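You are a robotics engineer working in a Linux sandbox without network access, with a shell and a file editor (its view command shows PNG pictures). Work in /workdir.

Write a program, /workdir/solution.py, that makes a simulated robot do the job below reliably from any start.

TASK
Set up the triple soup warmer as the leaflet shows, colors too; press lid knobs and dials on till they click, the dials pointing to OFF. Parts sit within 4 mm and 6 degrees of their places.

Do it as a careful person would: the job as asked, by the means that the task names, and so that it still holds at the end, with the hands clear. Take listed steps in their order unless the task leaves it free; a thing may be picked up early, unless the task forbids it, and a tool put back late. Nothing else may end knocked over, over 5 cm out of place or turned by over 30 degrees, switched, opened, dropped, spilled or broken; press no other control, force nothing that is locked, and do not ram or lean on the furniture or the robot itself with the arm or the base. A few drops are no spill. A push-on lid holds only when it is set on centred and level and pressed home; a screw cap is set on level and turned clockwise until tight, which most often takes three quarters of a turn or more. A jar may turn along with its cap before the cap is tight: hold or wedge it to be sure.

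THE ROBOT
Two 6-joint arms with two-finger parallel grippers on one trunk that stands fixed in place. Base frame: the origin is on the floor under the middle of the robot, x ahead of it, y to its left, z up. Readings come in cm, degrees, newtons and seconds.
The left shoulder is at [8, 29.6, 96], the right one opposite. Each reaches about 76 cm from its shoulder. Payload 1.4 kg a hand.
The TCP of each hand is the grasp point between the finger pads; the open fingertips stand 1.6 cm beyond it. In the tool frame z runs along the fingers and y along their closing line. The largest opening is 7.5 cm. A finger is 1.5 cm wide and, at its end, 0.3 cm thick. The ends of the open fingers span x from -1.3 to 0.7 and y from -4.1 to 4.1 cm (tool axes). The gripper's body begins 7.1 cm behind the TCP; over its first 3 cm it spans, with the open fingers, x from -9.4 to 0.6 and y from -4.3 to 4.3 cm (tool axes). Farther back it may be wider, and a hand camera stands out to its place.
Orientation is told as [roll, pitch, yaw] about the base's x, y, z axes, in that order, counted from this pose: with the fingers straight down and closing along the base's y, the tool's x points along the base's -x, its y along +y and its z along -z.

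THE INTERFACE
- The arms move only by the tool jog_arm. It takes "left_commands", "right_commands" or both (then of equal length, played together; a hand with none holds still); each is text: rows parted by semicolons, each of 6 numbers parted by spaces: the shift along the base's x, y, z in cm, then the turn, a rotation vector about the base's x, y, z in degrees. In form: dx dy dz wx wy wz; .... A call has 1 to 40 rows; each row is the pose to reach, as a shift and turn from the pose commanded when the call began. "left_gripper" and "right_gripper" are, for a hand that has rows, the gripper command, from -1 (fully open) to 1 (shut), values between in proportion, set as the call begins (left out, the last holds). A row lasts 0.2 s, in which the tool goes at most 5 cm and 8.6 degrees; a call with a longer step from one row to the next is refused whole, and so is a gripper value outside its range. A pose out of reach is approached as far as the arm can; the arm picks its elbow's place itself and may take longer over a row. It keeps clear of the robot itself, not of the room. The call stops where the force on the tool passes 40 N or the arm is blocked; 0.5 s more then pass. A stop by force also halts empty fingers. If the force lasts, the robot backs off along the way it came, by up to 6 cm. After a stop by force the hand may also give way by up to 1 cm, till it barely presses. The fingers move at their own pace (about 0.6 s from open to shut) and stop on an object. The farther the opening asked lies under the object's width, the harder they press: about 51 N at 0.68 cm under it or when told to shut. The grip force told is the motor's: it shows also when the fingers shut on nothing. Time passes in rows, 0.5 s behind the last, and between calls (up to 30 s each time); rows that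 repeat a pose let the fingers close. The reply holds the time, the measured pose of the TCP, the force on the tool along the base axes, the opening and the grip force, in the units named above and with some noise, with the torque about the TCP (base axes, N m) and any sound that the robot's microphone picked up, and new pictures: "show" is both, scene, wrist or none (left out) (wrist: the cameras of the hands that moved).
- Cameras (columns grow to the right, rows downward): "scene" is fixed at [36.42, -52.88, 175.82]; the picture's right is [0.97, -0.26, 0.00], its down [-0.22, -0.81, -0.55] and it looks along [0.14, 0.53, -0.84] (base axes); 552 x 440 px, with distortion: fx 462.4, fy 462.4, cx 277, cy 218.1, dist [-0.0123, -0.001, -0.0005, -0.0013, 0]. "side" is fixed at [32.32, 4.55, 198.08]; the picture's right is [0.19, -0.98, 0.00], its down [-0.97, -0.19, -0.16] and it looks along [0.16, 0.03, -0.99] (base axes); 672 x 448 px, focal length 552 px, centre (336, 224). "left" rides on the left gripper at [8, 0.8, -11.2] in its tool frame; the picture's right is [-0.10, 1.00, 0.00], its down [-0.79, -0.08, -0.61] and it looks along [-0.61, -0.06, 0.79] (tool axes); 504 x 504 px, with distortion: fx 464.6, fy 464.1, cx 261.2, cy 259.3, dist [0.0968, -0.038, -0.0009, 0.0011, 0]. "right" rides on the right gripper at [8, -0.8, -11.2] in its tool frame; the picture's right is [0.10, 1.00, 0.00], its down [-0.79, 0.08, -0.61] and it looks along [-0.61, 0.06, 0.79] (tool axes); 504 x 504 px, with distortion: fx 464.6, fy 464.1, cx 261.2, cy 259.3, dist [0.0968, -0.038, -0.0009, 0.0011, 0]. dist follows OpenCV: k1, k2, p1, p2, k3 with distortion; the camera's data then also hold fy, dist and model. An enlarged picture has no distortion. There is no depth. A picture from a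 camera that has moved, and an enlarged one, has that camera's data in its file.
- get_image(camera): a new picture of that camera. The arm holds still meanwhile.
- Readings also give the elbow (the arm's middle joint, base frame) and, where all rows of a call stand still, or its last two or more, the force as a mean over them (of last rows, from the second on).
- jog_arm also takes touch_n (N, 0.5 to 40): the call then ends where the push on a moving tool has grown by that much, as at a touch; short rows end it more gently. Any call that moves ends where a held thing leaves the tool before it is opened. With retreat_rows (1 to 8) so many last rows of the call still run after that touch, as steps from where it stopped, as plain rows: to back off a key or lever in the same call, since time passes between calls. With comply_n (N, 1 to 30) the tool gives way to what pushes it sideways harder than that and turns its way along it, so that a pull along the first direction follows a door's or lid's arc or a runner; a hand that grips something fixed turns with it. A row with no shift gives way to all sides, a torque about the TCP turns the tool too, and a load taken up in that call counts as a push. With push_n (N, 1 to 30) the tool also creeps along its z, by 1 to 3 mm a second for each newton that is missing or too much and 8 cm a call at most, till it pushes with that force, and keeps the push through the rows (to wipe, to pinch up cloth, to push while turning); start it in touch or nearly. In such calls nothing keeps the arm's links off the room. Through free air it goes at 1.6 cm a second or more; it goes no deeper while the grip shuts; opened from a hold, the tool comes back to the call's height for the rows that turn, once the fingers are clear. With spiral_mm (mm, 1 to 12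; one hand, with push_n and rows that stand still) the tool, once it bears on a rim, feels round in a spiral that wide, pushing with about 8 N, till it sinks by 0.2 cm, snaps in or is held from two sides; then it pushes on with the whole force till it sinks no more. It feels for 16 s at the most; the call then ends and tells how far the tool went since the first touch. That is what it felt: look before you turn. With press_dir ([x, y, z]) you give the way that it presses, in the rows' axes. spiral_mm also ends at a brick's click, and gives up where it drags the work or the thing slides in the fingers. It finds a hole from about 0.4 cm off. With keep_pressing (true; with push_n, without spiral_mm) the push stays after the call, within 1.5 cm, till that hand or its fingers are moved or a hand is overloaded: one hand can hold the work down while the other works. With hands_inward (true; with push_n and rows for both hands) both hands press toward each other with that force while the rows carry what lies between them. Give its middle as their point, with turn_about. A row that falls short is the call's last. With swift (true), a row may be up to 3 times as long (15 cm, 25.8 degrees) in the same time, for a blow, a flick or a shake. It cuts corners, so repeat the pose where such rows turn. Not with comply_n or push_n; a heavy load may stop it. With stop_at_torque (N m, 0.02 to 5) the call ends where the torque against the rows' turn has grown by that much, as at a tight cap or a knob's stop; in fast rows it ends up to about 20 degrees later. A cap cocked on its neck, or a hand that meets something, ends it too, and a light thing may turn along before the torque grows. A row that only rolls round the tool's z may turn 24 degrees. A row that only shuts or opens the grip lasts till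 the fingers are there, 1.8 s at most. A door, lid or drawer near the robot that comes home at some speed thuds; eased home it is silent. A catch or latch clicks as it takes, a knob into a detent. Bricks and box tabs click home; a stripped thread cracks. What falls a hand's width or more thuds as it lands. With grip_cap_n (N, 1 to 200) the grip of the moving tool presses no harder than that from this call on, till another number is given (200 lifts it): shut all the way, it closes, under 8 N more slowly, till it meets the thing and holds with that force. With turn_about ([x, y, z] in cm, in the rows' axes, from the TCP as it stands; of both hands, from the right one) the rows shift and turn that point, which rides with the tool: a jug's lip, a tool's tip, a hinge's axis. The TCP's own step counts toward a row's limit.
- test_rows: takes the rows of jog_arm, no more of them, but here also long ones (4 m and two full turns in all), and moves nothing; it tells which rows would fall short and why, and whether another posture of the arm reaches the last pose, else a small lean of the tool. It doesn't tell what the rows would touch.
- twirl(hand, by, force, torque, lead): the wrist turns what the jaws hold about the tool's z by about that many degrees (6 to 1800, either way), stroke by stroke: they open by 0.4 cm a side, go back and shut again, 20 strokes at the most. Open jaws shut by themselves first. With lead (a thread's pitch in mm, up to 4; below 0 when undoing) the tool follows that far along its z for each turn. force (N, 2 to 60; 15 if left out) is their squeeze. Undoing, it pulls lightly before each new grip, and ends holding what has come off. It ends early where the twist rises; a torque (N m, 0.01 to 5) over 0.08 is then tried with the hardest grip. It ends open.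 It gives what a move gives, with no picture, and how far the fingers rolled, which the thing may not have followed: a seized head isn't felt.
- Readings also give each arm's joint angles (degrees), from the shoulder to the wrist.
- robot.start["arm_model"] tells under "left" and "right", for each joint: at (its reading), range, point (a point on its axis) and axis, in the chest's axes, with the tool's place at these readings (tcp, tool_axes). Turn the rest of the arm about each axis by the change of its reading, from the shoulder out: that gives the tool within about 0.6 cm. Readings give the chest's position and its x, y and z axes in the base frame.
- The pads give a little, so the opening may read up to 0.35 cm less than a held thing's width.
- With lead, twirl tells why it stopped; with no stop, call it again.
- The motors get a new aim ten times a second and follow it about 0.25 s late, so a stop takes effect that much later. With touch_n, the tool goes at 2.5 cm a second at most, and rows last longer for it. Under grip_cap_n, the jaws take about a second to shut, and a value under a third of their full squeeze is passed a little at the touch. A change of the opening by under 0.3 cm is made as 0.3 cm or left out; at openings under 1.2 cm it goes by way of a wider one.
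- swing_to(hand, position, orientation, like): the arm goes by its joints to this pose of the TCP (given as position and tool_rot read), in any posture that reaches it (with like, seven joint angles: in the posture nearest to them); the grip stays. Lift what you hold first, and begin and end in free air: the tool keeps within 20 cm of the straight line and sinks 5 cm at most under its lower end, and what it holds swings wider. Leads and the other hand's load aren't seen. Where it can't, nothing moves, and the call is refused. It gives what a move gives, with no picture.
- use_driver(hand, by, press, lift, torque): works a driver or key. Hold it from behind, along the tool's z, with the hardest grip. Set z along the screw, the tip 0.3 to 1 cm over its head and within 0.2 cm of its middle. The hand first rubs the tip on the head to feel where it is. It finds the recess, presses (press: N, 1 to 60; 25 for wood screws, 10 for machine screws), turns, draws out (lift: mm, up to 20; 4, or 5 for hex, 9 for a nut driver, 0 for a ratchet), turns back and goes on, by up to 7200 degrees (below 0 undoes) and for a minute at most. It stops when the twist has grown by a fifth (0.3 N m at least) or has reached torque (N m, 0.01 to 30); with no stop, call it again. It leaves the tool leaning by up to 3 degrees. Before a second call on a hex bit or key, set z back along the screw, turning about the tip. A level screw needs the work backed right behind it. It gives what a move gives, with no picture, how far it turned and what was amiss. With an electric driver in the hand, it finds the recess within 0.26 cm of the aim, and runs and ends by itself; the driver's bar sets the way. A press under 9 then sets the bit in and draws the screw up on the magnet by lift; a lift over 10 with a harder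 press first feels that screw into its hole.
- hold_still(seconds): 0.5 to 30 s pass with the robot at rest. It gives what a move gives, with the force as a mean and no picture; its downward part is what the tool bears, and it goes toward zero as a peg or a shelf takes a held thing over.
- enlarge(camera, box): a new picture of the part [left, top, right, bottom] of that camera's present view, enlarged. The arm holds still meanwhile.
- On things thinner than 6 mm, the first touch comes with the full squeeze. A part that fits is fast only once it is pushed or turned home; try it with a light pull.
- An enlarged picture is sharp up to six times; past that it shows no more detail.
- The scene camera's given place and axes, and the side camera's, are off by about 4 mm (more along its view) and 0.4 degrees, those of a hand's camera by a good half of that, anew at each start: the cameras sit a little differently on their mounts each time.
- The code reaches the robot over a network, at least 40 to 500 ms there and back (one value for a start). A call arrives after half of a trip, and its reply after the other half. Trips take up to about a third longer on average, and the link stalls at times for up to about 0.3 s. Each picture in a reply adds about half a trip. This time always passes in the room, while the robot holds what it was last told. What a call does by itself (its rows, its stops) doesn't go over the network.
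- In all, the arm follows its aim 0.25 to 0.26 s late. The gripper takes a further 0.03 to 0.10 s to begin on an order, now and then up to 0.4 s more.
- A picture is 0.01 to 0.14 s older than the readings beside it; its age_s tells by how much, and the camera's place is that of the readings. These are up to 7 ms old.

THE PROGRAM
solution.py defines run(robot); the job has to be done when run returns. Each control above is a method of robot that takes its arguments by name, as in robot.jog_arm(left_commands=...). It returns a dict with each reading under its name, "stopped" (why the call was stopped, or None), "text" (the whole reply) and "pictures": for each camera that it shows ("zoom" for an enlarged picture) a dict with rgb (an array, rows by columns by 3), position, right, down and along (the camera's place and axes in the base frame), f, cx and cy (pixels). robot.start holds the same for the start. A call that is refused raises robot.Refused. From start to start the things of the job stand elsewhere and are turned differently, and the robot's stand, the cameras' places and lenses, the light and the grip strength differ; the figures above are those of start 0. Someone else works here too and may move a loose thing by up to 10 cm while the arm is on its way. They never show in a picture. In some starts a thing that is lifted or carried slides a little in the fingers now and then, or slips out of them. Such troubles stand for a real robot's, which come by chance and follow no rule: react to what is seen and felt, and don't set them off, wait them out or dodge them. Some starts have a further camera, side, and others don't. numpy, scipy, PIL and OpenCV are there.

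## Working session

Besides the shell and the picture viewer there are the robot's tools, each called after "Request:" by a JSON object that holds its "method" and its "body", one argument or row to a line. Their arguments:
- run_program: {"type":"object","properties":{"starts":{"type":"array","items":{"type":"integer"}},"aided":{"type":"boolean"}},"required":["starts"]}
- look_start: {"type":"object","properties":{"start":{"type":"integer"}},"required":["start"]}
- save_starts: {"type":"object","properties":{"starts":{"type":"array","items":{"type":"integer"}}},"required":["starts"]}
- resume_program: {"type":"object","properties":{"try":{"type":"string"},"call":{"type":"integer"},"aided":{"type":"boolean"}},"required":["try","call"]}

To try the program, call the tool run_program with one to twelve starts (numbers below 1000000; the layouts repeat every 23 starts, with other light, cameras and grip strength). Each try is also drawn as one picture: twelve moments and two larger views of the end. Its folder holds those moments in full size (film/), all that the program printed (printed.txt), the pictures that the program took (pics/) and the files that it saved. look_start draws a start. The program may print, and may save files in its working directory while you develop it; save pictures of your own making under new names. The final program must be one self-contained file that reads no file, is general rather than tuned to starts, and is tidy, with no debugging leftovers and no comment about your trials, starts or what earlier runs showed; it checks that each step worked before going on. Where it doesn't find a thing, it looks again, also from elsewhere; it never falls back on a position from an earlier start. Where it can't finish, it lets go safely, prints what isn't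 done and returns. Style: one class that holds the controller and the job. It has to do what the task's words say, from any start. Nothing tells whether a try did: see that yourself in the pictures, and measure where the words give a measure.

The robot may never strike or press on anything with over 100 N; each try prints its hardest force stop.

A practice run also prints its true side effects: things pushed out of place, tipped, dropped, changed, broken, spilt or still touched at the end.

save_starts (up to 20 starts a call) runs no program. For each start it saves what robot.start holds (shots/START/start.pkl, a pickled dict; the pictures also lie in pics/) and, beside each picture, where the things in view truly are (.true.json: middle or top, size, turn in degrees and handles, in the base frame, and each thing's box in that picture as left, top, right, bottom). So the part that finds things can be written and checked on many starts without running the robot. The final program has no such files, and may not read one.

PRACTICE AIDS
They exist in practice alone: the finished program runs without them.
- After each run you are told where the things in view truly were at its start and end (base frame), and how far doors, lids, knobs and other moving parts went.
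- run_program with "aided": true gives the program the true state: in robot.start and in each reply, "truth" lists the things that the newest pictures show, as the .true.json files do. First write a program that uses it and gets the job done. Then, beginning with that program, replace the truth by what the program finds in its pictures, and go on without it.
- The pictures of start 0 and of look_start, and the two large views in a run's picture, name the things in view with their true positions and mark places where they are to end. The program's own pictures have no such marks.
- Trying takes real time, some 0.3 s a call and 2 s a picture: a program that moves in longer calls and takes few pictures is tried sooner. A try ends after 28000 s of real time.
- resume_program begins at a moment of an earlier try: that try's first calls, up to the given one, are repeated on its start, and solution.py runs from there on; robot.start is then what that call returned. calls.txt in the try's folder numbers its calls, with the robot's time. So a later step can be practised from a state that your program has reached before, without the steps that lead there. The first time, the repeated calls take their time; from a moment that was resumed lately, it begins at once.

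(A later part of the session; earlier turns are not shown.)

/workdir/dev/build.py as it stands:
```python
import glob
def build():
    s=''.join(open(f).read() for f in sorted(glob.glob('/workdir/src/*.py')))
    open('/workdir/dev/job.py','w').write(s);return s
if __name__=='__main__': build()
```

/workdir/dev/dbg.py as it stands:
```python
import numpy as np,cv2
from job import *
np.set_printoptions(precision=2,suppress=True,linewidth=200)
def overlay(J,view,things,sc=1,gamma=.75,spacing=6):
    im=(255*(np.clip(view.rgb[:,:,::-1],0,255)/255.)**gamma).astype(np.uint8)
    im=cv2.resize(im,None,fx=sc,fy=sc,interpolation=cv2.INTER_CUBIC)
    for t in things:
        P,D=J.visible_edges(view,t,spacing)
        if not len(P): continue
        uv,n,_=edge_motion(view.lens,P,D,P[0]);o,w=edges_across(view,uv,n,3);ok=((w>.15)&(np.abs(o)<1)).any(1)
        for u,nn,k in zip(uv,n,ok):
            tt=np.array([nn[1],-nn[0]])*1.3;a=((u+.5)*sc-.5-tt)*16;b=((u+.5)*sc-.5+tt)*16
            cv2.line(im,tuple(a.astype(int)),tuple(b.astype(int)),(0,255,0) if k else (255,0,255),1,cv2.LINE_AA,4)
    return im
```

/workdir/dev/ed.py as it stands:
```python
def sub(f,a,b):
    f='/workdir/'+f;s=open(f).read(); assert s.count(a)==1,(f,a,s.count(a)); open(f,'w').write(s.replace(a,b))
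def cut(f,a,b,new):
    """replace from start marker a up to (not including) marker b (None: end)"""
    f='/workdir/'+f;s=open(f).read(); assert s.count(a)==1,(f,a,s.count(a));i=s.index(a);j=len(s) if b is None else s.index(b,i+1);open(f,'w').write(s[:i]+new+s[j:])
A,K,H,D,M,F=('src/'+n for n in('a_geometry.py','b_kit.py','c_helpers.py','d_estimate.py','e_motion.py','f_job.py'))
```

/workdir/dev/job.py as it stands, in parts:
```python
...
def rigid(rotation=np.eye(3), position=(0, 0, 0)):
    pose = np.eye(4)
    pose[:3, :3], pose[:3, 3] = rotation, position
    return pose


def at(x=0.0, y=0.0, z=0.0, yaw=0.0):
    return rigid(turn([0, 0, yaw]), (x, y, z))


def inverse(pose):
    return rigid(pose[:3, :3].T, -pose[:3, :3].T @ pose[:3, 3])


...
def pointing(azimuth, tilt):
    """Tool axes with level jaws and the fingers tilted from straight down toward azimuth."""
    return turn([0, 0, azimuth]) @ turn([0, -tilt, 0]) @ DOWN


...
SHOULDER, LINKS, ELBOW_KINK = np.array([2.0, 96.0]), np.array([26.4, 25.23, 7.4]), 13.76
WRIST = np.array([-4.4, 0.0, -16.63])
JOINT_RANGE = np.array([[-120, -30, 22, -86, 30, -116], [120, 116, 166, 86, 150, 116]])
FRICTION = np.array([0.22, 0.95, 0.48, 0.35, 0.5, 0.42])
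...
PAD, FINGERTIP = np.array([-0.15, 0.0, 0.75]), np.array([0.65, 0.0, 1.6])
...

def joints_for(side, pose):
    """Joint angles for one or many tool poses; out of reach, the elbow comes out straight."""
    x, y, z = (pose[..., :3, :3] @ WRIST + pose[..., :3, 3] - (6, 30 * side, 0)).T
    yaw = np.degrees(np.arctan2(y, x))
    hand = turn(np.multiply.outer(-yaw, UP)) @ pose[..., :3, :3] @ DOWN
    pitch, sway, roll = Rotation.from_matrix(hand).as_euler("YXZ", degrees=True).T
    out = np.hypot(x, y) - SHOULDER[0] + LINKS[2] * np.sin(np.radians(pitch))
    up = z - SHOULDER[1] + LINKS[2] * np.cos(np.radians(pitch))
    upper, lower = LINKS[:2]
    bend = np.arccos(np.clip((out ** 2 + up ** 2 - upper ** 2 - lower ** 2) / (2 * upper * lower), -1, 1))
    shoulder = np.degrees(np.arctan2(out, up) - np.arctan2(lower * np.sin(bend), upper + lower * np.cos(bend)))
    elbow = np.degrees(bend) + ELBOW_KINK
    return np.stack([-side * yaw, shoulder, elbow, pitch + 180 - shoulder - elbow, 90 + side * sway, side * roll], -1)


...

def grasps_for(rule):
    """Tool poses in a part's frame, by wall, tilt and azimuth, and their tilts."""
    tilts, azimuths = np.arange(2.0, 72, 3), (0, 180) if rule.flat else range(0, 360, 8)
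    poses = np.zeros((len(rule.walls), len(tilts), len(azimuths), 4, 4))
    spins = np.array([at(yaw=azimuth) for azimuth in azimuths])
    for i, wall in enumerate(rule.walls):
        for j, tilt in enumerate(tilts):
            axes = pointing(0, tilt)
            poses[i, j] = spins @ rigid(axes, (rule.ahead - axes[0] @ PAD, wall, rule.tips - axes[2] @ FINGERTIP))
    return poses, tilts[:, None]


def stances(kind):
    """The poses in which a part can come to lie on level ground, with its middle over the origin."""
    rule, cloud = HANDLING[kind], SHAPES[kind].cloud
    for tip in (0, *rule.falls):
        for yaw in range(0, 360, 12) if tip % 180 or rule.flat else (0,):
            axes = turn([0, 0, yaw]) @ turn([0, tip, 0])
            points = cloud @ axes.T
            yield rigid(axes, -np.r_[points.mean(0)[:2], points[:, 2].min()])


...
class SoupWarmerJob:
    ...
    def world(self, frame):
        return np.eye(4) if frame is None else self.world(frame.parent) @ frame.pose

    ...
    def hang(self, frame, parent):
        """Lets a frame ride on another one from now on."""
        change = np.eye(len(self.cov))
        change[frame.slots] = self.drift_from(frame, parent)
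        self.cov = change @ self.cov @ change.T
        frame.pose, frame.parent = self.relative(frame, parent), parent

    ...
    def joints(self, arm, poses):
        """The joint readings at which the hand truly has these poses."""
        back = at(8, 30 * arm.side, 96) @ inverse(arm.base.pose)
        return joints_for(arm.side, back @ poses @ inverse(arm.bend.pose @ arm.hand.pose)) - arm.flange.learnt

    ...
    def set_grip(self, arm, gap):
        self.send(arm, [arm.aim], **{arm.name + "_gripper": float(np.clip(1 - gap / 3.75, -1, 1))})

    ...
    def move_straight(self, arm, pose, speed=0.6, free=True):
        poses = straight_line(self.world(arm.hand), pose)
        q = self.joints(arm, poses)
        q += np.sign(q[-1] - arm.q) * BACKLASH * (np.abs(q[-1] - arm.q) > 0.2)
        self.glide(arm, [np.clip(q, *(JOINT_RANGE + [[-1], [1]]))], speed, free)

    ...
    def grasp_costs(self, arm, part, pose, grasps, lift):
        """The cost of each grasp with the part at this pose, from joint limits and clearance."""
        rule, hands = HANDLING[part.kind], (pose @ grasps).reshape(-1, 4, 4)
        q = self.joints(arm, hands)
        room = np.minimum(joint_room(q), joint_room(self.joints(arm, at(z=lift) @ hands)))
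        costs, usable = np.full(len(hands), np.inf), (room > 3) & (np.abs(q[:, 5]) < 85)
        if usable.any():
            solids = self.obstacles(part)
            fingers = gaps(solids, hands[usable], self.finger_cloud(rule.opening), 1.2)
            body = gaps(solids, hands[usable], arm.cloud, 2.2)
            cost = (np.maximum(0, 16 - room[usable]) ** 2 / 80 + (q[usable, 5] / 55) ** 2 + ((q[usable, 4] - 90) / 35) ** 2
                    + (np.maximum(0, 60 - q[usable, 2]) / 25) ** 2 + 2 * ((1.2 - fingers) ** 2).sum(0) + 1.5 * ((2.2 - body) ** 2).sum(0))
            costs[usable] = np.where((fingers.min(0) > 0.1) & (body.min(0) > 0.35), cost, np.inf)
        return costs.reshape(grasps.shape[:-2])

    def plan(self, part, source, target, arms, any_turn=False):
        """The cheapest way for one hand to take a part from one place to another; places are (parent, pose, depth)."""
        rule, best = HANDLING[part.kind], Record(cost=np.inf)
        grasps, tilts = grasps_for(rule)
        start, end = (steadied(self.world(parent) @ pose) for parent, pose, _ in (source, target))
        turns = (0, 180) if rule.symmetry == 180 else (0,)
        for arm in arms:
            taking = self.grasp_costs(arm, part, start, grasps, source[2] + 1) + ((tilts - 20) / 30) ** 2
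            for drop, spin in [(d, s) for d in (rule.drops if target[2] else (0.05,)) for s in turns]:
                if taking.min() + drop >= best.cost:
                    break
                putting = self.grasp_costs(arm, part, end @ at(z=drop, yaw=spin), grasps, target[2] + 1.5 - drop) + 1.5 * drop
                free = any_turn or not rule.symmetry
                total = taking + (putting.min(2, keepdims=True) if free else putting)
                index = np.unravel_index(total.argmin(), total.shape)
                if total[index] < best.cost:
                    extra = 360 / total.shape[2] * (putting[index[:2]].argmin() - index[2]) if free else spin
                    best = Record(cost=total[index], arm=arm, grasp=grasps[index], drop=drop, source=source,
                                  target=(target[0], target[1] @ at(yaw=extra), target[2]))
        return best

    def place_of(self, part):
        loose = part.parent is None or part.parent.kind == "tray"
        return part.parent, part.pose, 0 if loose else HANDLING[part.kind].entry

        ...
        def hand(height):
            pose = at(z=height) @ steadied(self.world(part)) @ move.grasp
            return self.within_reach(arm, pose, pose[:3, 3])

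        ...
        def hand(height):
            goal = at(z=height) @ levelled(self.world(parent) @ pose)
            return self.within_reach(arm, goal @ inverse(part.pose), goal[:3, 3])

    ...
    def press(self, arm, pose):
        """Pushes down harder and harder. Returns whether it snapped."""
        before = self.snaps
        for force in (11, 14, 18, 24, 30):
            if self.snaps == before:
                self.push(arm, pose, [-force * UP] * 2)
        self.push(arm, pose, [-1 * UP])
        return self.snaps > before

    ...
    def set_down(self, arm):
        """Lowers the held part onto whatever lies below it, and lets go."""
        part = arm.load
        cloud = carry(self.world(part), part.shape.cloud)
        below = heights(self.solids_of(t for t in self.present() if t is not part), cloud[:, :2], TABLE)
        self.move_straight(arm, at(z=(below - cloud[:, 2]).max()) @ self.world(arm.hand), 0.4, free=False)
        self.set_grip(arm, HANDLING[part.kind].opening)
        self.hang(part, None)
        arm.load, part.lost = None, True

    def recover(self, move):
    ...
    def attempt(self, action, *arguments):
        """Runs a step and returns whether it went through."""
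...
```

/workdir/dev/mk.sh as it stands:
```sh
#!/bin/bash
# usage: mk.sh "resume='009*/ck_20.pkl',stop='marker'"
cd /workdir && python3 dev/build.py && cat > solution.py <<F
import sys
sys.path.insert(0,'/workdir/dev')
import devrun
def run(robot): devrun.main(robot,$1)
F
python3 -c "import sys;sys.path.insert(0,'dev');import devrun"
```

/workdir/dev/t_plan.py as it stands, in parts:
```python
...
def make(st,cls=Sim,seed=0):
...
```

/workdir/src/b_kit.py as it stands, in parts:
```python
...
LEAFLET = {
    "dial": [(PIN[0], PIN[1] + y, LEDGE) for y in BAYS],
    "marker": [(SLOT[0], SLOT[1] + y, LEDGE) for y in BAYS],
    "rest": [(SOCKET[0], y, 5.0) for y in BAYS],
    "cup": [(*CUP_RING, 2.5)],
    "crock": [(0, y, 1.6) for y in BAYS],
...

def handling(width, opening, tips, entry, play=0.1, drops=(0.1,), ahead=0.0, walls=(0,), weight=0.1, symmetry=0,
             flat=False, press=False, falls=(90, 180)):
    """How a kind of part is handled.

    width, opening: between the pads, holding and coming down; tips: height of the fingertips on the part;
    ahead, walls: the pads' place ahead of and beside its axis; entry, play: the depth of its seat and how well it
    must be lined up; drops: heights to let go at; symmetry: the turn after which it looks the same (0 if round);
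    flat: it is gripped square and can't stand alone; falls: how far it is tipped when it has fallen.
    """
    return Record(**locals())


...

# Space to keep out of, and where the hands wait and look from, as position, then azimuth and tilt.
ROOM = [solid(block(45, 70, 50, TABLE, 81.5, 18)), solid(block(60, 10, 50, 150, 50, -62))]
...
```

View /workdir/start0/pics/000_scene.png

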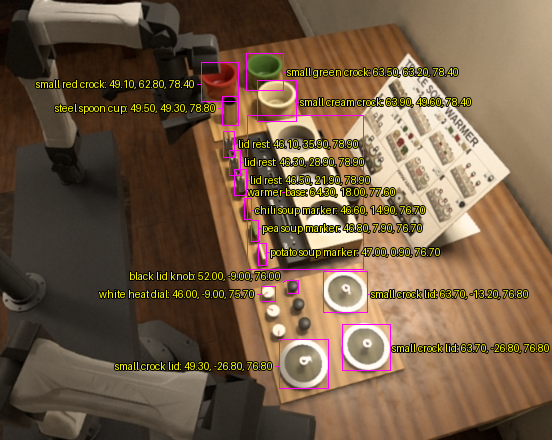

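```bash
cd /workdir/dev && cat > /tmp/e1.py <<'E'
from ed import *
sub(H,"JOINT_RANGE = np.array([[-120, -30, 22, -86, 30, -116]","JOINT_RANGE = np.array([[-120, -30, 32, -86, 30, -116]")
sub(H,'''def joints_for(side, pose):
    """Joint angles for one or many tool poses; out of reach, the elbow comes out straight."""''','''def joints_for(side, pose, least_elbow=ELBOW_KINK):
    """Joint angles for one or many tool poses; out of reach, the arm points that way with its least bend."""''')
sub(H,'''    shoulder = np.degrees(np.arctan2(out, up)''','''    bend = np.maximum(bend, np.radians(least_elbow - ELBOW_KINK))
    shoulder = np.degrees(np.arctan2(out, up)''')
sub(M,'''        return joints_for(arm.side, back @ poses @ inverse(arm.bend.pose @ arm.hand.pose)) - arm.flange.learnt''',
'''        flanges = back @ poses @ inverse(arm.bend.pose @ arm.hand.pose)
        return joints_for(arm.side, flanges, JOINT_RANGE[0, 2] - 1 + arm.flange.learnt[2]) - arm.flange.learnt''')
cut(H,"def grasps_for(rule):","def stances",'''def grasps_for(rule):
    """Tool poses in a part's frame, by grip, tilt and azimuth, and how awkward each is."""
    tilts, azimuths = np.arange(2.0, 75, 2), (0, 180) if rule.flat else range(0, 360, 8)
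    poses = np.zeros((len(rule.grips), len(tilts), len(azimuths), 4, 4))
    for i, (ahead, beside, skew) in enumerate(rule.grips):
        spins = np.array([at(yaw=azimuth + skew) for azimuth in azimuths])
        for j, tilt in enumerate(tilts):
            axes = pointing(0, tilt)
            poses[i, j] = spins @ rigid(axes, (ahead - axes[0] @ PAD, beside, rule.tips - axes[2] @ FINGERTIP))
    return poses, ((tilts[:, None] - 20) / 30) ** 2 + np.abs(rule.grips)[:, 2, None, None] / 25


''')
sub(F,"grasps, tilts = grasps_for(rule)","grasps, awkwardness = grasps_for(rule)")
sub(F," + ((tilts - 20) / 30) ** 2"," + awkwardness")
cut(K,"def handling(","# Space to keep",'''def handling(width, opening, tips, entry, play=0.1, drops=(0.1,), grips=((0, 0, 0),), weight=0.1, symmetry=0,
             flat=False, press=False, falls=(90, 180)):
    """How a kind of part is handled.

    width, opening: between the pads, holding and coming down; tips: height of the fingertips on the part;
    grips: the pads' places ahead of and beside its axis, and their skew; entry, play: the depth of its seat and how
    well it must be lined up; drops: heights to let go at; symmetry: the turn after which it looks the same (0 if
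    round); flat: it is gripped square and can't stand alone; falls: how far it is tipped when it has fallen.
    """
    return Record(**locals())


HANDLING = dict(
    dial=handling(3.0, 4.6, 0.4, 1.25, symmetry=360, press=True),
    marker=handling(4.6, 6.2, 1.9, 1.15, symmetry=360, flat=True, falls=(90,)),
    rest=handling(4.35, 6.0, 5.5, 2.17, 0.1, (0.1, 0.6, 1.1, 1.5), ((0.35, 0, 0), (-0.25, 0, 18.2), (-0.25, 0, -18.2)),
                  symmetry=180, flat=True, falls=(90,)),
    cup=handling(4.07, 5.3, 6.3, 2.8, 0.13, (0.2, 0.9, 1.4, 1.9), weight=0.5),
    crock=handling(1.15, 2.6, 5.9, 5.6, 0.2, (0.15,), ((0, -5.15, 0), (0, 5.15, 0)), weight=2.5, falls=(81, 180)),
    lid=handling(1.8, 3.8, 1.95, 0.75, 0.14, weight=0.8, falls=(148,)),
    knob=handling(2.8, 4.4, 0.7, 1.2, press=True, falls=(80, 180)),
)

''')
sub(F,"for force in (11, 14, 18, 24, 30):","for force in (17, 23, 30):")
sub(F,'''        self.move_straight(arm, at(z=(below - cloud[:, 2]).max()) @ self.world(arm.hand), 0.4, free=False)
        self.set_grip(arm, HANDLING[part.kind].opening)
        self.hang(part, None)
        arm.load, part.lost = None, True
''','''        self.attempt(self.move_straight, arm, at(z=(below - cloud[:, 2]).max()) @ self.world(arm.hand), 0.4, False)
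        self.hang(part, None)
        arm.load, part.lost = None, True
        self.set_grip(arm, HANDLING[part.kind].opening)
''')
sub(F,"(np.maximum(0, 16 - room[usable]) ** 2 / 80","(np.maximum(0, 14 - room[usable]) ** 2 / 80")
sub(F,"(np.maximum(0, 60 - q[usable, 2]) / 25) ** 2","(np.maximum(0, 70 - q[usable, 2]) / 20) ** 2")
sub(F,"(room > 3) &","(room > 2) &")
E
python3 /tmp/e1.py 2>&1 || PYTHONPATH=. python3 /tmp/e1.py; cd .. && python3 dev/build.py && cat > dev/t_reach.py <<'E'
import sys;sys.path.insert(0,'/workdir/dev')
from t_plan import *
for st in eval(sys.argv[1]):
    J=make(st,seed=int(sys.argv[2]) if len(sys.argv)>2 else 0);W=J.boards['warmer'];out=[]
    for kind,idx in (('rest',0),('rest',1),('rest',2),('cup',0)):
        p=[t for t in J.things if t.kind==kind][min(idx,2)]
        m=J.plan(p,J.place_of(p),(W,at(*LEAFLET[kind][idx]),HANDLING[kind].entry),J.arms)
        if not np.isfinite(m.cost): out.append('%s NONE'%kind);continue
        P=J.world(W)@m.target[1]@at(z=m.drop)@m.grasp;q=J.joints(m.arm,P);q2=J.joints(m.arm,at(z=3.3)@P)
        out.append('%s c%.1f t%.0f az%.0f d%.1f el%.0f/%.0f'%(kind[:2],m.cost,np.degrees(np.arccos(-P[2,2])),np.degrees(np.arctan2(-P[0,1],P[1,1])),m.drop,q[2],q2[2]))
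        p.parent,p.pose=W,m.target[1]
    print(st,' | '.join(out),flush=True)
E
time python3 dev/t_reach.py "range(23)"
```

```text
Traceback (most recent call last):
  File "/tmp/e1.py", line 1, in <module>
    from ed import *
ModuleNotFoundError: No module named 'ed'
0 re c1.7 t54 az-0 d0.1 el61/57 | re c2.1 t58 az-0 d0.1 el61/58 | re c4.1 t60 az-18 d0.1 el48/44 | cu c6.8 t62 az-0 d1.9 el48/44
1 re c1.7 t54 az-0 d0.1 el61/57 | re c2.1 t58 az-0 d0.1 el61/58 | re c4.0 t60 az-18 d0.1 el48/44 | cu c6.7 t62 az-0 d1.9 el48/44
2 re c1.8 t54 az1 d0.1 el62/59 | re c2.0 t58 az1 d0.1 el62/58 | re c4.1 t62 az-17 d0.1 el52/49 | cu c6.6 t62 az1 d1.9 el48/44
3 re c1.9 t56 az-0 d0.1 el63/60 | re c2.0 t58 az-0 d0.1 el62/59 | re c3.8 t60 az-18 d0.1 el50/47 | cu c6.1 t60 az0 d1.4 el46/42
4 re c1.7 t54 az2 d0.1 el60/56 | re c2.4 t60 az2 d0.1 el61/58 | re c5.2 t62 az-16 d0.1 el44/41 | cu c8.0 t62 az-6 d1.9 el45/42
5 re c1.7 t54 az-0 d0.1 el62/58 | re c2.0 t58 az-0 d0.1 el62/59 | re c4.0 t60 az-18 d0.1 el48/44 | cu c6.6 t60 az0 d1.4 el44/40
6 re c1.8 t56 az-1 d0.1 el63/60 | re c2.1 t58 az-1 d0.1 el61/57 | re c4.2 t62 az-19 d0.1 el52/48 | cu c6.8 t62 az-1 d1.9 el47/43
7 re c2.0 t56 az-2 d0.1 el60/56 | re c2.1 t58 az-2 d0.1 el60/57 | re c3.8 t60 az-20 d0.1 el50/46 | cu c6.3 t60 az-2 d1.4 el45/41
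8 re c1.7 t54 az1 d0.1 el62/58 | re c2.2 t58 az1 d0.1 el59/56 | re c4.6 t62 az-17 d0.1 el48/44 | cu c7.6 t62 az-7 d1.9 el48/44
9 re c1.6 t54 az3 d0.1 el64/60 | re c2.1 t58 az3 d0.1 el61/57 | re c4.4 t62 az-15 d0.1 el49/45 | cu c7.3 t60 az-5 d1.4 el45/41
10 re c1.7 t54 az-0 d0.1 el62/58 | re c2.0 t58 az-0 d0.1 el62/59 | re c3.9 t62 az-18 d0.1 el53/50 | cu c6.4 t60 az0 d1.4 el45/40
11 re c1.7 t54 az-0 d0.1 el60/57 | re c2.1 t58 az-0 d0.1 el61/57 | re c4.1 t62 az-18 d0.1 el51/48 | cu c6.8 t62 az0 d1.9 el47/44
12 re c2.0 t56 az-3 d0.1 el60/56 | re c2.1 t58 az-3 d0.1 el61/57 | re c3.6 t60 az-21 d0.1 el51/47 | cu c6.0 t60 az-3 d1.4 el46/42
13 re c1.8 t54 az-0 d0.1 el61/57 | re c2.1 t58 az-0 d0.1 el61/58 | re c4.2 t62 az-18 d0.1 el52/48 | cu c6.7 t62 az0 d1.9 el48/44
14 re c1.6 t54 az-0 d0.1 el63/59 | re c2.0 t58 az-0 d0.1 el63/60 | re c3.8 t60 az-18 d0.1 el49/45 | cu c6.3 t60 az-0 d1.4 el45/41
15 re c1.8 t54 az-0 d0.1 el61/57 | re c2.0 t58 az-0 d0.1 el61/58 | re c4.1 t60 az-18 d0.1 el48/44 | cu c6.7 t62 az-0 d1.9 el48/44
16 re c1.6 t54 az3 d0.1 el64/61 | re c2.1 t58 az3 d0.1 el61/57 | re c4.5 t62 az-15 d0.1 el48/45 | cu c7.2 t60 az-5 d1.4 el46/42
17 re c1.7 t54 az-0 d0.1 el62/58 | re c2.1 t58 az-0 d0.1 el62/59 | re c4.0 t60 az-18 d0.1 el48/44 | cu c6.5 t60 az-0 d1.4 el44/40
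18 re c1.8 t54 az-0 d0.1 el61/57 | re c2.0 t58 az-0 d0.1 el61/58 | re c4.0 t62 az-18 d0.1 el52/49 | cu c6.6 t62 az0 d1.9 el48/44
19 re c1.7 t54 az-0 d0.1 el61/57 | re c2.1 t58 az-0 d0.1 el61/58 | re c4.0 t62 az-18 d0.1 el52/49 | cu c6.7 t62 az0 d1.9 el48/44
20 re c1.9 t56 az-3 d0.1 el60/57 | re c2.0 t58 az-3 d0.1 el61/58 | re c3.5 t60 az-21 d0.1 el52/48 | cu c5.8 t60 az-3 d1.4 el47/43
21 re c1.6 t54 az-0 d0.1 el63/60 | re c2.1 t58 az-0 d0.1 el62/59 | re c4.1 t62 az-18 d0.1 el52/48 | cu c6.7 t60 az-8 d0.9 el48/44
22 re c1.8 t54 az-0 d0.1 el60/56 | re c2.2 t58 az-0 d0.1 el60/56 | re c4.4 t62 az-18 d0.1 el49/45 | cu c7.4 t62 az0 d1.9 el45/40
real	0m25.890s
user	0m40.445s
sys	0m1.459s
```

```bash
cd /workdir && export PYTHONPATH=/workdir/dev && python3 - <<'E'
from ed import *
sub(K,"cup=handling(4.07, 5.3, 6.3, 2.8, 0.13, (0.2, 0.9, 1.4, 1.9), weight=0.5)","cup=handling(4.07, 5.3, 6.7, 2.8, 0.13, (0.2, 0.7, 1.2, 1.7), ((-0.15, 0, 0),), weight=0.5)")
E
dev/mk.sh "resume='020*/ck_255.pkl'"; python3 dev/t_reach.py "[2,4]"
```

```text
Traceback (most recent call last):
  File "<string>", line 1, in <module>
    import sys;sys.path.insert(0,'dev');import devrun
                                        ^^^^^^^^^^^^^
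  File "/workdir/dev/devrun.py", line 4, in <module>
    import job
  File "/workdir/dev/job.py", line 10, in <module>
    import cv2
ModuleNotFoundError: No module named 'cv2'
Traceback (most recent call last):
  File "/workdir/dev/t_reach.py", line 2, in <module>
    from t_plan import *
  File "/workdir/dev/t_plan.py", line 4, in <module>
    from dbg import *
  File "/workdir/dev/dbg.py", line 1, in <module>
    import numpy as np,cv2
ModuleNotFoundError: No module named 'cv2'
```

Request:
{"method": "resume_program", "body": {
  "try": "020_start2",
  "call": 255
}}

```text
start 2: the program ran to its end; ended at 1023 s after 304 calls; force stops 0; side effects: none; picture: runs/021_start2/film.png
truly, at the start (base frame, cm): warmer base middle [64.4, 18.4, 77.6], turned -89.0 degrees; small cream crock middle [65.5, 49.3, 78.4], turned -88.0 degrees; small crock lid middle [64.7, -12.9, 76.8], turned -90.0 degrees; lid rest middle [46.5, 36.4, 78.9], turned -91.0 degrees; potato soup marker middle [45.9, 1.4, 76.7], turned -91.0 degrees; small red crock middle [50.7, 62.5, 78.4], turned -88.0 degrees; small crock lid middle [50.3, -26.5, 76.8], turned -90.0 degrees; lid rest middle [46.4, 29.4, 78.9], turned -91.0 degrees; chili soup marker middle [46.2, 15.4, 76.7], turned -91.0 degrees; small green crock middle [65.1, 62.9, 78.4], turned -88.0 degrees; small crock lid middle [64.7, -26.5, 76.8], turned -90.0 degrees; lid rest middle [46.3, 22.4, 78.9], turned -91.0 degrees; pea soup marker middle [46.1, 8.4, 76.7], turned -91.0 degrees; steel spoon cup middle [51.1, 48.9, 78.8], turned -88.0 degrees; black lid knob middle [53.0, -8.7, 76.0], turned -90.0 degrees; white heat dial middle [47.0, -8.7, 75.7], turned -65.0 degrees
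truly, at the end (base frame, cm): warmer base middle [64.4, 18.4, 77.6], turned -89.0 degrees; small cream crock middle [64.5, 32.0, 79.2], turned -106.0 degrees; small crock lid middle [64.8, 18.6, 84.1], turned -50.0 degrees; lid rest middle [71.8, 18.5, 83.1], turned -89.0 degrees; potato soup marker middle [54.9, 35.0, 79.5], turned -89.0 degrees; small red crock middle [64.9, 18.5, 79.2], turned -127.0 degrees; small crock lid middle [64.4, 32.0, 84.1], turned -28.0 degrees; lid rest middle [72.0, 5.1, 83.1], turned -89.0 degrees; chili soup marker middle [55.1, 21.4, 79.5], turned -89.0 degrees; small green crock middle [64.8, 5.0, 79.2], turned -134.0 degrees; small crock lid middle [64.6, 5.0, 84.1], turned -89.0 degrees; lid rest middle [71.6, 32.0, 83.1], turned -89.0 degrees; pea soup marker middle [55.4, 8.0, 79.5], turned -89.0 degrees; steel spoon cup middle [73.9, 11.8, 80.5], turned -119.0 degrees; black lid knob middle [64.4, 32.0, 86.2], turned -51.0 degrees; white heat dial middle [55.4, 14.8, 78.5], turned -90.0 degrees
2]
551 t1010 SEATED cream marker [0.02 0.08 -0.02 | 0.1 -0.1 -0.2]
551 t1010 SEATED rest [-0.02 0.07 -0.00 | 0.3 0.1 0.1]
551 t1010 SEATED cream crock [0.07 0.18 0.04 | 0.1 -0.1 -19.8]
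551 t1010 SEATED lid [-0.04 -0.06 0.04 | 0.0 0.1 80.9]
551 t1010 SEATED knob [0.00 0.03 0.00 | 0.0 -0.1 -24.3]
552 t1010   see scene li80 li82 wa84 cr83 cr95 re74 di85 ma90 re67 cu80 cr92 li78 kn95 | knob [9.51 3.72 7.30 | -0.2 -0.2 28.2] sd[0.03 0.09 0.04]
553 t1010   see side li80 li95 wa91 cr58 cr81 re56 di73 ma84 re44 cu69 cr82 li68 kn62 | knob [9.50 3.72 7.30 | -0.2 -0.3 28.2] sd[0.03 0.08 0.04]
554 t1010   see left wa85 re67 li85 li71 cr92 cr92 di94 ma85 re58 cu65 cr96 li83 kn91 | knob [9.51 3.71 7.30 | -0.2 -0.3 28.1] sd[0.03 0.08 0.03]
555 t1010   see right li77 li87 wa64 re56 cr81 cr91 di89 ma92 re61 cu75 cr88 li85 kn70 | knob [9.51 3.73 7.30 | -0.1 -0.3 28.2] sd[0.03 0.08 0.03]
555 t1010 SEATED dial [-0.01 0.01 0.03 | 0.1 -0.2 -0.9]
555 t1010 SEATED red marker [-0.05 0.00 -0.01 | 0.1 -0.1 -0.4]
555 t1010 SEATED rest [-0.02 -0.03 0.02 | 0.0 0.0 0.5]
555 t1010 SEATED cup [-0.04 0.00 0.01 | -0.3 0.6 -34.3]
555 t1010 SEATED red crock [0.17 0.11 0.04 | -0.1 -0.1 -42.4]
555 t1010 SEATED lid [-0.08 0.03 0.05 | 0.1 0.1 86.3]
555 t1010 SEATED knob [0.00 -0.02 0.01 | -0.3 -0.4 -16.5]
556 t1010   see scene li76 wa84 cr90 re77 di84 kn97 di76 ma89 re60 cu80 cr96 li85 kn95 | knob [9.12 3.41 7.30 | -0.1 -0.1 14.4] sd[0.04 0.09 0.04]
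557 t1010   see side wa89 li66 cr84 re45 kn65 di71 di72 ma86 re48 cu56 cr61 li80 kn66 | knob [9.12 3.41 7.31 | -0.1 -0.2 14.4] sd[0.03 0.09 0.04]
558 t1010   see left wa88 li75 cr98 ma94 di94 kn92 di92 ma82 re70 cu77 cr87 li82 kn84 | knob [9.13 3.40 7.31 | -0.2 -0.2 14.4] sd[0.03 0.08 0.04]
559 t1010   see right wa80 li84 re53 re51 cr92 li74 di84 ma86 re58 cu56 cr87 li82 kn83 | knob [9.12 3.42 7.31 | -0.1 -0.3 14.5] sd[0.03 0.08 0.04]
559 t1010 SEATED dial [-0.00 -0.00 0.03 | -0.0 -0.1 0.2]
559 t1010 SEATED green marker [0.02 0.05 -0.01 | -0.1 -0.1 -0.3]
559 t1010 SEATED rest [-0.06 0.04 0.02 | -0.0 -0.1 -0.1]
559 t1010 SEATED cup [-0.04 0.00 0.01 | -0.3 0.6 -34.3]
559 t1010 SEATED green crock [-0.14 0.04 0.09 | -0.2 -0.2 -48.2]
559 t1010 SEATED lid [-0.08 -0.12 0.01 | 0.1 0.0 47.0]
559 t1010 SEATED knob [-0.01 -0.01 -0.01 | -0.0 -0.3 15.9]
The warmer is set up.
559 t1010 END real 1039 cpu 133 joint offsets [array([ 0.25,  1.1 ,  0.04, -2.26, -0.34, -0.83]), array([-0.55,  0.87,  0.15,  1.72, -0.46, -0.91])]
warmer [64.73 18.18 73.99 | -0.0 -0.0 0.7]
```

View /workdir/runs/021_start2/film.png

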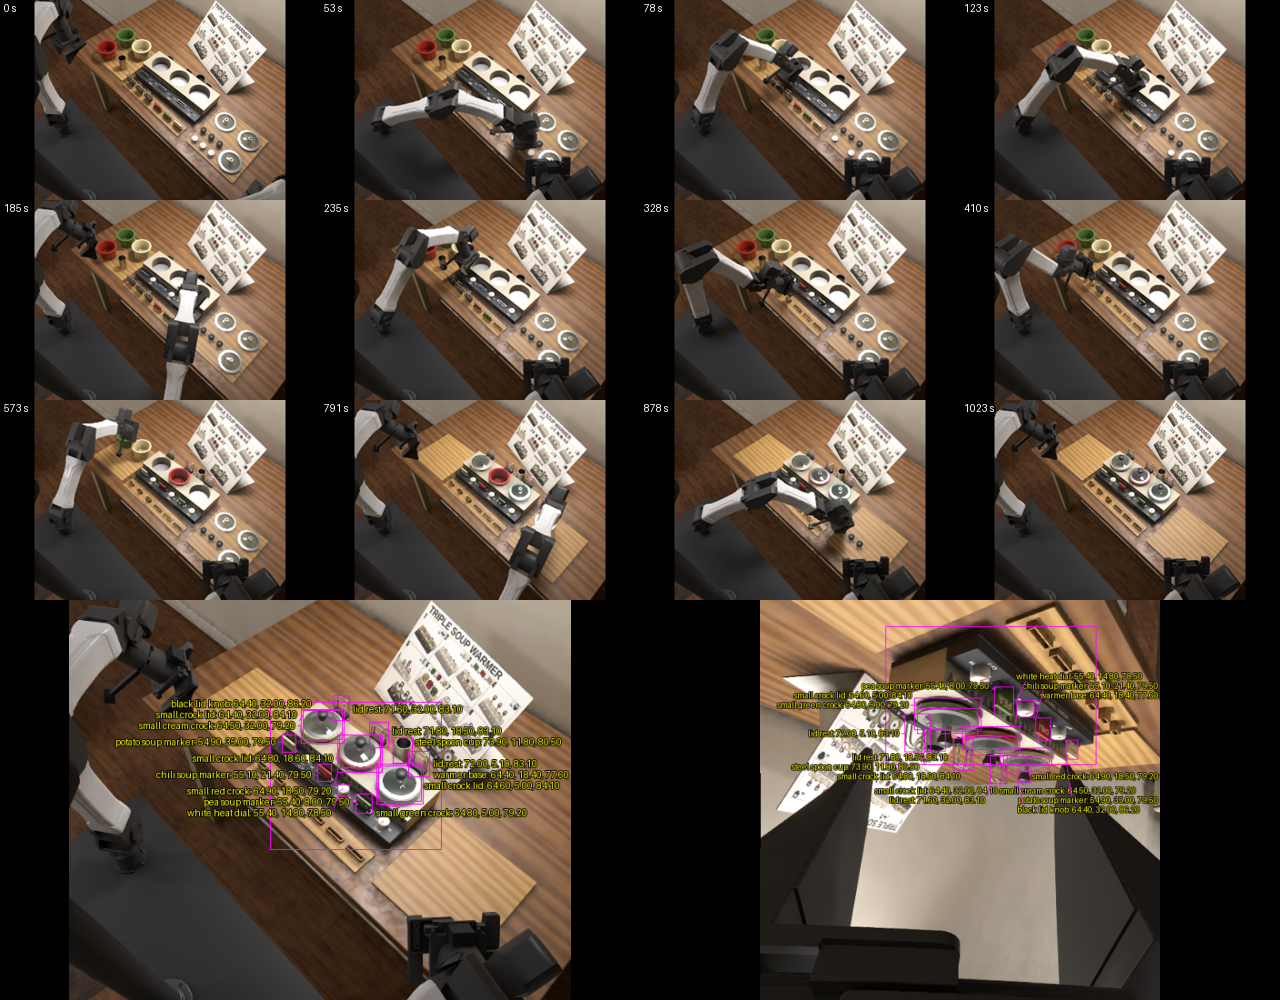

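```bash
cd /workdir; echo $PYTHONPATH; grep -v "  see \|steer" runs/021*/printed.txt | cut -c1-170 | head -150
```

```text
255 t433 CHECKPOINT rest real 0 cpu 1 10:11:00
255 t433 PICK rest [46.51 29.31 74.82 | 0.1 0.2 -1.3] left cost 5.5 tilt 62 az -20->-18 drop 0.1 to [71.16  5.11 85.82] final
263 t449   grip 0 -> 4.33
275 t468   lower from [-0.01 -0.07  1.33]
276 t470   lower True off [-0.06 -0.    0.15  0.09  0.22 -0.23] F [ 0.1 -0.2  0.3]
276 t470   lower from [-0.06 -0.    1.62]
277 t472   lower True off [-0.12  0.07  0.08  0.1   0.19  0.14] F [-0.8  0.   1.1]
278 t473   grip 6.0 -> 6.02
281 t475 SEATED rest [-0.01 0.10 -0.01 | -0.2 0.4 -0.2]
281 t475 CHECKPOINT cup real 73 cpu 9 10:12:20
281 t475 PICK cup [51.32 48.78 74.81 | -0.3 0.2 1.1] left cost 6.7 tilt 62 az 25->-7 drop 1.2 to [73.01 11.67 84.52] final
287 t491   grip 0 -> 3.97
297 t511   lower from [0.07 0.05 1.08]
299 t514   push [-0. -0. -4.] 1 F [ 4.7 -1.6 -0.1] off [-0.42  0.14 -0.79]
299 t514   lower True off [-0.42  0.14 -0.79  0.22  0.84 -0.05] F [ 4.7 -1.6 -0.1]
299 t514   lower from [-0.42  0.14  0.21]
300 t515   lower True off [-0.16  0.03  0.    0.08  0.46  0.01] F [-4.9  1.5 -0.5]
301 t516   grip 5.3 -> 5.36
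304 t518 SEATED cup [-0.01 0.00 -0.00 | -0.4 0.7 -33.4]
304 t518 CHECKPOINT crock real 143 cpu 16 10:13:37
304 t518 PICK red crock [51.07 62.50 74.80 | -0.1 0.0 1.3] left cost 1.8 tilt 38 az 41->1 drop 0.1 to [64.14 23.37 83.16] final
310 t537   grip 0 -> 1.12
320 t557   lower from [0.15 0.13 0.95]
321 t559   lower True off [-0.03  0.19  0.15  0.43  0.21 -0.01] F [ 3.6 -0.4 -2.8]
321 t559   lower from [-0.03  0.19  5.  ]
322 t562   lower True off [-0.22  0.15 -0.    0.45  0.6  -0.05] F [ 0.  -0.4 -1.7]
323 t563   grip 2.6 -> 2.62
326 t564 SEATED red crock [-0.10 0.17 0.05 | -0.0 0.1 -42.3]
326 t564 CHECKPOINT crock real 221 cpu 26 10:15:05
326 t564 PICK cream crock [65.81 49.19 74.80 | 0.0 -0.2 0.7] left cost 2.2 tilt 46 az 25->9 drop 0.1 to [63.22 36.71 83.07] final
333 t580   grip 0 -> 1.16
342 t596   lower from [-0.26  0.    0.78]
343 t598   lower True off [-0.33  0.06 -0.24  0.12  0.64  0.23] F [-1.3 -0.7 -2.9]
343 t598   lower from [-0.33  0.06  4.61]
344 t600   lower True off [-0.19  0.13 -0.04  0.57  0.27 -0.18] F [ 0.7  0.6 -3.4]
345 t601   grip 2.6 -> 2.64
348 t603 SEATED cream crock [-0.12 0.15 0.03 | 0.1 -0.0 -18.2]
348 t603 CHECKPOINT crock real 281 cpu 33 10:16:13
348 t603 PICK green crock [65.52 62.79 74.79 | -0.2 0.0 1.4] left cost 3.2 tilt 58 az 17->-31 drop 0.1 to [61.67  0.69 82.9 ] final
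355 t617   grip 0 -> 1.03
366 t639   lower from [-0.25 -0.02  0.76]
367 t641   lower True off [-0.3   0.08 -0.06 -0.37  0.49 -0.19] F [-2.5  1.9 -3.5]
367 t641   lower from [-0.3   0.08  4.79]
368 t644   lower True off [-0.17  0.12  0.11 -0.35  0.2   0.02] F [ 2.5 -0.2 -3. ]
369 t645   grip 2.6 -> 2.62
372 t647 SEATED green crock [-0.08 0.06 0.04 | -0.0 0.1 -48.2]
372 t647 CHECKPOINT lid real 355 cpu 41 10:17:34
372 t647 PICK lid [64.57 -26.74 74.79 | -0.1 -0.2 0.1] right cost 3.1 tilt 56 az 32->32 drop 0.1 to [64.29  4.4  85.45] final
380 t670   grip 0 -> 1.67
392 t692   lower from [-0.04  0.06  1.01]
393 t694   lower True off [-0.07  0.07  0.17  0.08 -0.19  0.09] F [-3.2 -1.6 -0.2]
394 t695   grip 3.8 -> 3.78
397 t697 SEATED lid [-0.11 0.05 0.04 | -1.0 -0.1 46.9]
397 t697 CHECKPOINT lid real 445 cpu 53 10:19:16
397 t697 PICK lid [50.10 -26.69 74.80 | -0.1 -0.0 0.2] right cost 0.1 tilt 20 az 8->24 drop 0.1 to [ 45.13 -11.88  78.48] RELAY
404 t719   grip 0 -> 1.67
411 t729   lower from [0.16 0.17 0.65]
412 t732   lower True off [ 0.15  0.1  -0.08  0.25 -0.1  -0.28] F [-0.8  0.1  1.8]
413 t733   grip 3.8 -> 3.76
416 t735 CHECKPOINT lid real 496 cpu 65 10:20:19
416 t735 PICK lid [45.66 -11.59 74.82 | 0.0 0.0 14.6] left cost 0.6 tilt 38 az -49->-2 drop 0.1 to [63.86 31.87 85.66] final
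422 t755   grip 0 -> 1.67
429 t771   lower from [ 0.01 -0.01  1.21]
431 t774   push [-0. -0. -4.] 1 F [-1.1  0.1  2.4] off [-0.17 -0.05 -0.01]
431 t774   lower True off [-0.17 -0.05 -0.01 -0.1   0.76 -0.09] F [-1.1  0.1  2.4]
432 t775   grip 3.8 -> 3.76
434 t777 SEATED lid [-0.02 -0.07 0.05 | 0.1 0.1 80.8]
434 t777 CHECKPOINT lid real 562 cpu 73 10:21:33
434 t777 PICK lid [64.54 -13.15 74.80 | 0.0 -0.3 -0.3] right cost 0.5 tilt 38 az 16->24 drop 0.1 to [ 44.96 -11.9   78.42] RELAY
441 t798   grip 0 -> 1.67
449 t810   lower from [ 0.   -0.01  0.47]
450 t812   lower True off [ 0.05  0.04 -0.07 -0.05  0.33 -0.03] F [ 0.1 -1.1  1.6]
451 t813   grip 3.8 -> 3.76
455 t815 CHECKPOINT lid real 632 cpu 84 10:22:53
455 t815 PICK lid [46.10 -11.04 74.81 | -0.0 -0.0 7.5] left cost 0.7 tilt 42 az -49->-10 drop 0.1 to [64.03 18.48 85.64] final
463 t838   grip 0 -> 1.67
471 t855   lower from [ 0.01 -0.05  1.26]
472 t856   lower True off [ 0.06  0.    0.21  0.03 -0.08 -0.11] F [-1.2 -0.5 -0.2]
473 t858   grip 3.8 -> 3.76
475 t860 SEATED lid [-0.07 0.03 0.09 | -0.1 1.1 86.9]
475 t860 CHECKPOINT knob real 703 cpu 92 10:24:12
475 t860 PICK knob [52.86 -8.89 74.81 | -0.2 -0.5 0.0] left cost 1.2 tilt 42 az -40->-1 drop 0.1 to [63.8  31.79 87.24] final
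481 t878   grip 0 -> 2.68
489 t895   lower from [0.06 0.   1.43]
491 t898   push [-0. -0. -4.] 1 F [0.2 0.7 5.1] off [0.36 0.01 0.65]
492 t903   push [ 0.8  0.  -4. ] 21 F [0.3 0.2 3.1] off [-0.22  0.   -0.22]
492 t903   lower True off [-0.22  0.   -0.22  0.15  0.61  0.01] F [0.3 0.2 3.1]
    TEXT 493 heard: snap
    TEXT 493 stopped in row 6 (left hand): the arm was blocked; the commanded pose is now the measured one
493 t906   push [ -0.  -0. -17.] 2 F [ 0.1  0.4 -1.9] off [0.17 0.02 0.18]
494 t907   push [-0. -0. -1.] 1 F [4.6 0.4 3.2] off [ 0.04 -0.03  0.01]
495 t908   grip 4.4 -> 4.35
497 t910 SEATED knob [0.04 -0.01 -0.01 | -0.2 -0.2 -24.5]
497 t910 CHECKPOINT knob real 806 cpu 104 10:26:08
497 t910 PICK knob [52.83 -13.69 74.80 | -0.1 -0.3 -0.3] left cost 1.7 tilt 48 az -40->-11 drop 0.1 to [64.1  18.54 87.2 ] final
508 t934   grip 0 -> 2.72
518 t953   lower from [-0.06  0.02  1.23]
519 t955   lower True off [-0.03  0.08  0.17  0.12 -0.28 -0.12] F [-2.8  0.1  0.1]
    TEXT 520 heard: snap
    TEXT 520 stopped in row 8 (left hand): the arm was blocked; the commanded pose is now the measured one
520 t958   push [ -0.  -0. -17.] 2 F [-1.4 -0.5 -1.2] off [0.04 0.03 0.06]
521 t958   push [-0. -0. -1.] 1 F [0.7 0.3 0.3] off [0.07 0.09 0.06]
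522 t960   grip 4.4 -> 4.41
524 t961 SEATED knob [-0.01 0.01 0.06 | -1.0 -1.0 -16.1]
524 t961 CHECKPOINT knob real 902 cpu 114 10:27:53
524 t961 PICK knob [52.81 -18.49 74.80 | -0.2 -0.3 -0.4] right cost 3.1 tilt 54 az 16->31 drop 0.1 to [64.15  4.51 87.12] final
530 t978   grip 0 -> 2.62
539 t994   lower from [ 0.03 -0.08  1.35]
540 t996   lower True off [-0.05 -0.03  0.2   0.2   0.13 -0.3 ] F [ 3.3  1.5 -0.5]
    TEXT 541 heard: snap
    TEXT 541 stopped in row 9 (right hand): the arm was blocked; the commanded pose is now the measured one
541 t999   push [ -0.  -0. -17.] 2 F [-4.8 -2.7 -1.4] off [-0.03 -0.03 -0.07]
542 t1000   push [-0. -0. -1.] 1 F [-0.8 -0.2 -0.9] off [-0.21 -0.13  0.08]
543 t1001   grip 4.4 -> 4.43
546 t1003 SEATED knob [-0.01 -0.01 -0.02 | 0.1 -0.7 15.8]
551 t1010 SEATED dial [-0.00 0.02 0.03 | 0.1 -0.2 0.2]
551 t1010 SEATED cream marker [0.02 0.08 -0.02 | 0.1 -0.1 -0.2]
551 t1010 SEATED rest [-0.02 0.07 -0.00 | 0.3 0.1 0.1]
551 t1010 SEATED cream crock [0.07 0.18 0.04 | 0.1 -0.1 -19.8]
551 t1010 SEATED lid [-0.04 -0.06 0.04 | 0.0 0.1 80.9]
551 t1010 SEATED knob [0.00 0.03 0.00 | 0.0 -0.1 -24.3]
555 t1010 SEATED dial [-0.01 0.01 0.03 | 0.1 -0.2 -0.9]
555 t1010 SEATED red marker [-0.05 0.00 -0.01 | 0.1 -0.1 -0.4]
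555 t1010 SEATED rest [-0.02 -0.03 0.02 | 0.0 0.0 0.5]
555 t1010 SEATED cup [-0.04 0.00 0.01 | -0.3 0.6 -34.3]
555 t1010 SEATED red crock [0.17 0.11 0.04 | -0.1 -0.1 -42.4]
555 t1010 SEATED lid [-0.08 0.03 0.05 | 0.1 0.1 86.3]
555 t1010 SEATED knob [0.00 -0.02 0.01 | -0.3 -0.4 -16.5]
559 t1010 SEATED dial [-0.00 -0.00 0.03 | -0.0 -0.1 0.2]
559 t1010 SEATED green marker [0.02 0.05 -0.01 | -0.1 -0.1 -0.3]
559 t1010 SEATED rest [-0.06 0.04 0.02 | -0.0 -0.1 -0.1]
559 t1010 SEATED cup [-0.04 0.00 0.01 | -0.3 0.6 -34.3]
559 t1010 SEATED green crock [-0.14 0.04 0.09 | -0.2 -0.2 -48.2]
559 t1010 SEATED lid [-0.08 -0.12 0.01 | 0.1 0.0 47.0]
559 t1010 SEATED knob [-0.01 -0.01 -0.01 | -0.0 -0.3 15.9]
The warmer is set up.
559 t1010 END real 1039 cpu 133 joint offsets [array([ 0.25,  1.1 ,  0.04, -2.26, -0.34, -0.83]), array([-0.55,  0.87,  0.15,  1.72, -0.46, -0.91])]
warmer [64.73 18.18 73.99 | -0.0 -0.0 0.7]
```

```bash
cd /workdir && for d in runs/*; do echo $d $(stat -c '%w' $d | cut -c12-19) $(ls -lt --time-style=+%H:%M:%S $d | sed -n 2p | awk '{print $6}') $(grep -h "END real" $d/printed.txt | cut -c1-40); done; head -70 runs/021_start2/calls.txt | cut -c1-150; ls runs/021_start2 runs/021_start2/film; du -sh runs; df -h . | tail -1
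```

```text
runs/003_start0 06:23:03 06:23:24
runs/004_start0 06:28:07 06:30:19
runs/005_start0 06:32:01 06:32:38
runs/005_start14 06:32:02 06:32:43
runs/005_start15 06:32:01 06:32:36
runs/006_start1 06:40:43 06:42:59
runs/007_start1 06:53:58 06:58:15
runs/007_start14 06:53:58 06:58:14
runs/008_start0 07:25:45 07:29:58
runs/009_start0 07:38:25 07:43:24 101 t185 END real 234 cpu 43 joint offse
runs/010_start0 07:44:50 07:49:14 153 t240 END real 119 cpu 23 joint offse
runs/011_start0 07:50:58 07:53:22
runs/012_start0 07:54:20 07:55:58
runs/013_start0 07:56:42 07:57:18
runs/014_start0 07:58:11 07:59:36
runs/015_start0 08:01:51 08:40:16 899 t1333 END real 1909 cpu 334 joint of
runs/016_start0 08:48:19 09:10:31 437 t755 END real 489 cpu 60 joint offse
runs/017_start0 09:28:31 09:28:44
runs/018_start2 09:36:48 09:37:06 2 t7 END real 7 cpu 1 joint offsets [arr
runs/019_start4 09:37:42 09:37:57 2 t8 END real 6 cpu 1 joint offsets [arr
runs/020_start2 09:38:59 09:54:20 277 t476 END real 801 cpu 73 joint offse
runs/021_start2 10:00:02 10:31:36 559 t1010 END real 1039 cpu 133 joint of
1 3.5 s jog_arm
2 7.8 s jog_arm
3 7.9 s get_image
4 9.6 s get_image
5 13.8 s jog_arm
6 14.0 s get_image
7 19.4 s jog_arm
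8 23.4 s jog_arm
9 23.5 s get_image
10 28.3 s jog_arm
11 28.4 s enlarge
12 28.9 s enlarge
13 29.4 s enlarge
14 30.2 s enlarge
15 31.2 s enlarge
16 31.9 s enlarge
17 32.6 s enlarge
18 33.0 s enlarge
19 46.2 s jog_arm
20 46.3 s get_image
21 48.6 s jog_arm
22 50.3 s jog_arm
23 50.4 s get_image
24 52.8 s jog_arm
25 54.2 s jog_arm
26 56.0 s jog_arm
27 57.7 s jog_arm
28 57.8 s get_image
29 66.1 s jog_arm
30 66.3 s get_image
31 68.6 s jog_arm
32 68.7 s get_image
33 69.6 s enlarge
34 72.0 s jog_arm
35 73.5 s jog_arm
36 75.1 s jog_arm
37 76.8 s jog_arm
38 78.0 s jog_arm
39 79.3 s jog_arm
40 80.9 s jog_arm
41 82.0 s jog_arm
42 83.8 s jog_arm
43 84.0 s get_image
44 94.1 s jog_arm
45 94.2 s get_image
46 96.5 s jog_arm
47 96.7 s get_image
48 98.7 s jog_arm
49 100.1 s jog_arm
50 101.7 s jog_arm
51 103.3 s jog_arm
52 103.5 s get_image
53 110.1 s jog_arm
54 110.2 s get_image
55 112.3 s jog_arm
56 112.4 s get_image
57 113.2 s enlarge
58 115.2 s jog_arm
59 116.8 s jog_arm
60 117.9 s jog_arm
61 119.4 s jog_arm
62 120.6 s jog_arm
63 121.9 s jog_arm
64 123.3 s jog_arm
65 125.2 s jog_arm
66 126.2 s jog_arm
67 128.1 s jog_arm
68 128.2 s get_image
69 135.1 s jog_arm
70 139.1 s jog_arm
runs/021_start2:
calls.txt
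ck_255.pkl
ck_281.pkl
ck_304.pkl
ck_326.pkl
ck_348.pkl
ck_372.pkl
ck_397.pkl
ck_416.pkl
ck_434.pkl
ck_455.pkl
ck_475.pkl
ck_497.pkl
ck_524.pkl
film
film.png
moves.pkl
o
pics
printed.txt
solution.py

runs/021_start2/film:
00_0s.png
01_53s.png
02_78s.png
03_123s.png
04_185s.png
05_235s.png
06_328s.png
07_410s.png
08_573s.png
09_791s.png
10_878s.png
11_1023s.png
747M	runs
/dev/vda        252G  2.4G   79G   3% /
```

```bash
cd /workdir && python3 -c "import threadpoolctl" ; env | grep -i "thread\|omp"; sed -i 's/^import job$/import job\nimport cv2;cv2.setNumThreads(1)/' dev/devrun.py && dev/mk.sh "" && cat solution.py
(nohup sh -c 'for i in $(seq 1 200); do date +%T; top -bn1 | head -15; sleep 60; done' > /tmp/top.log 2>&1 &)
```

```text
import sys
sys.path.insert(0,'/workdir/dev')
import devrun
def run(robot): devrun.main(robot,)
Traceback (most recent call last):
  File "<string>", line 1, in <module>
    import threadpoolctl
ModuleNotFoundError: No module named 'threadpoolctl'
```

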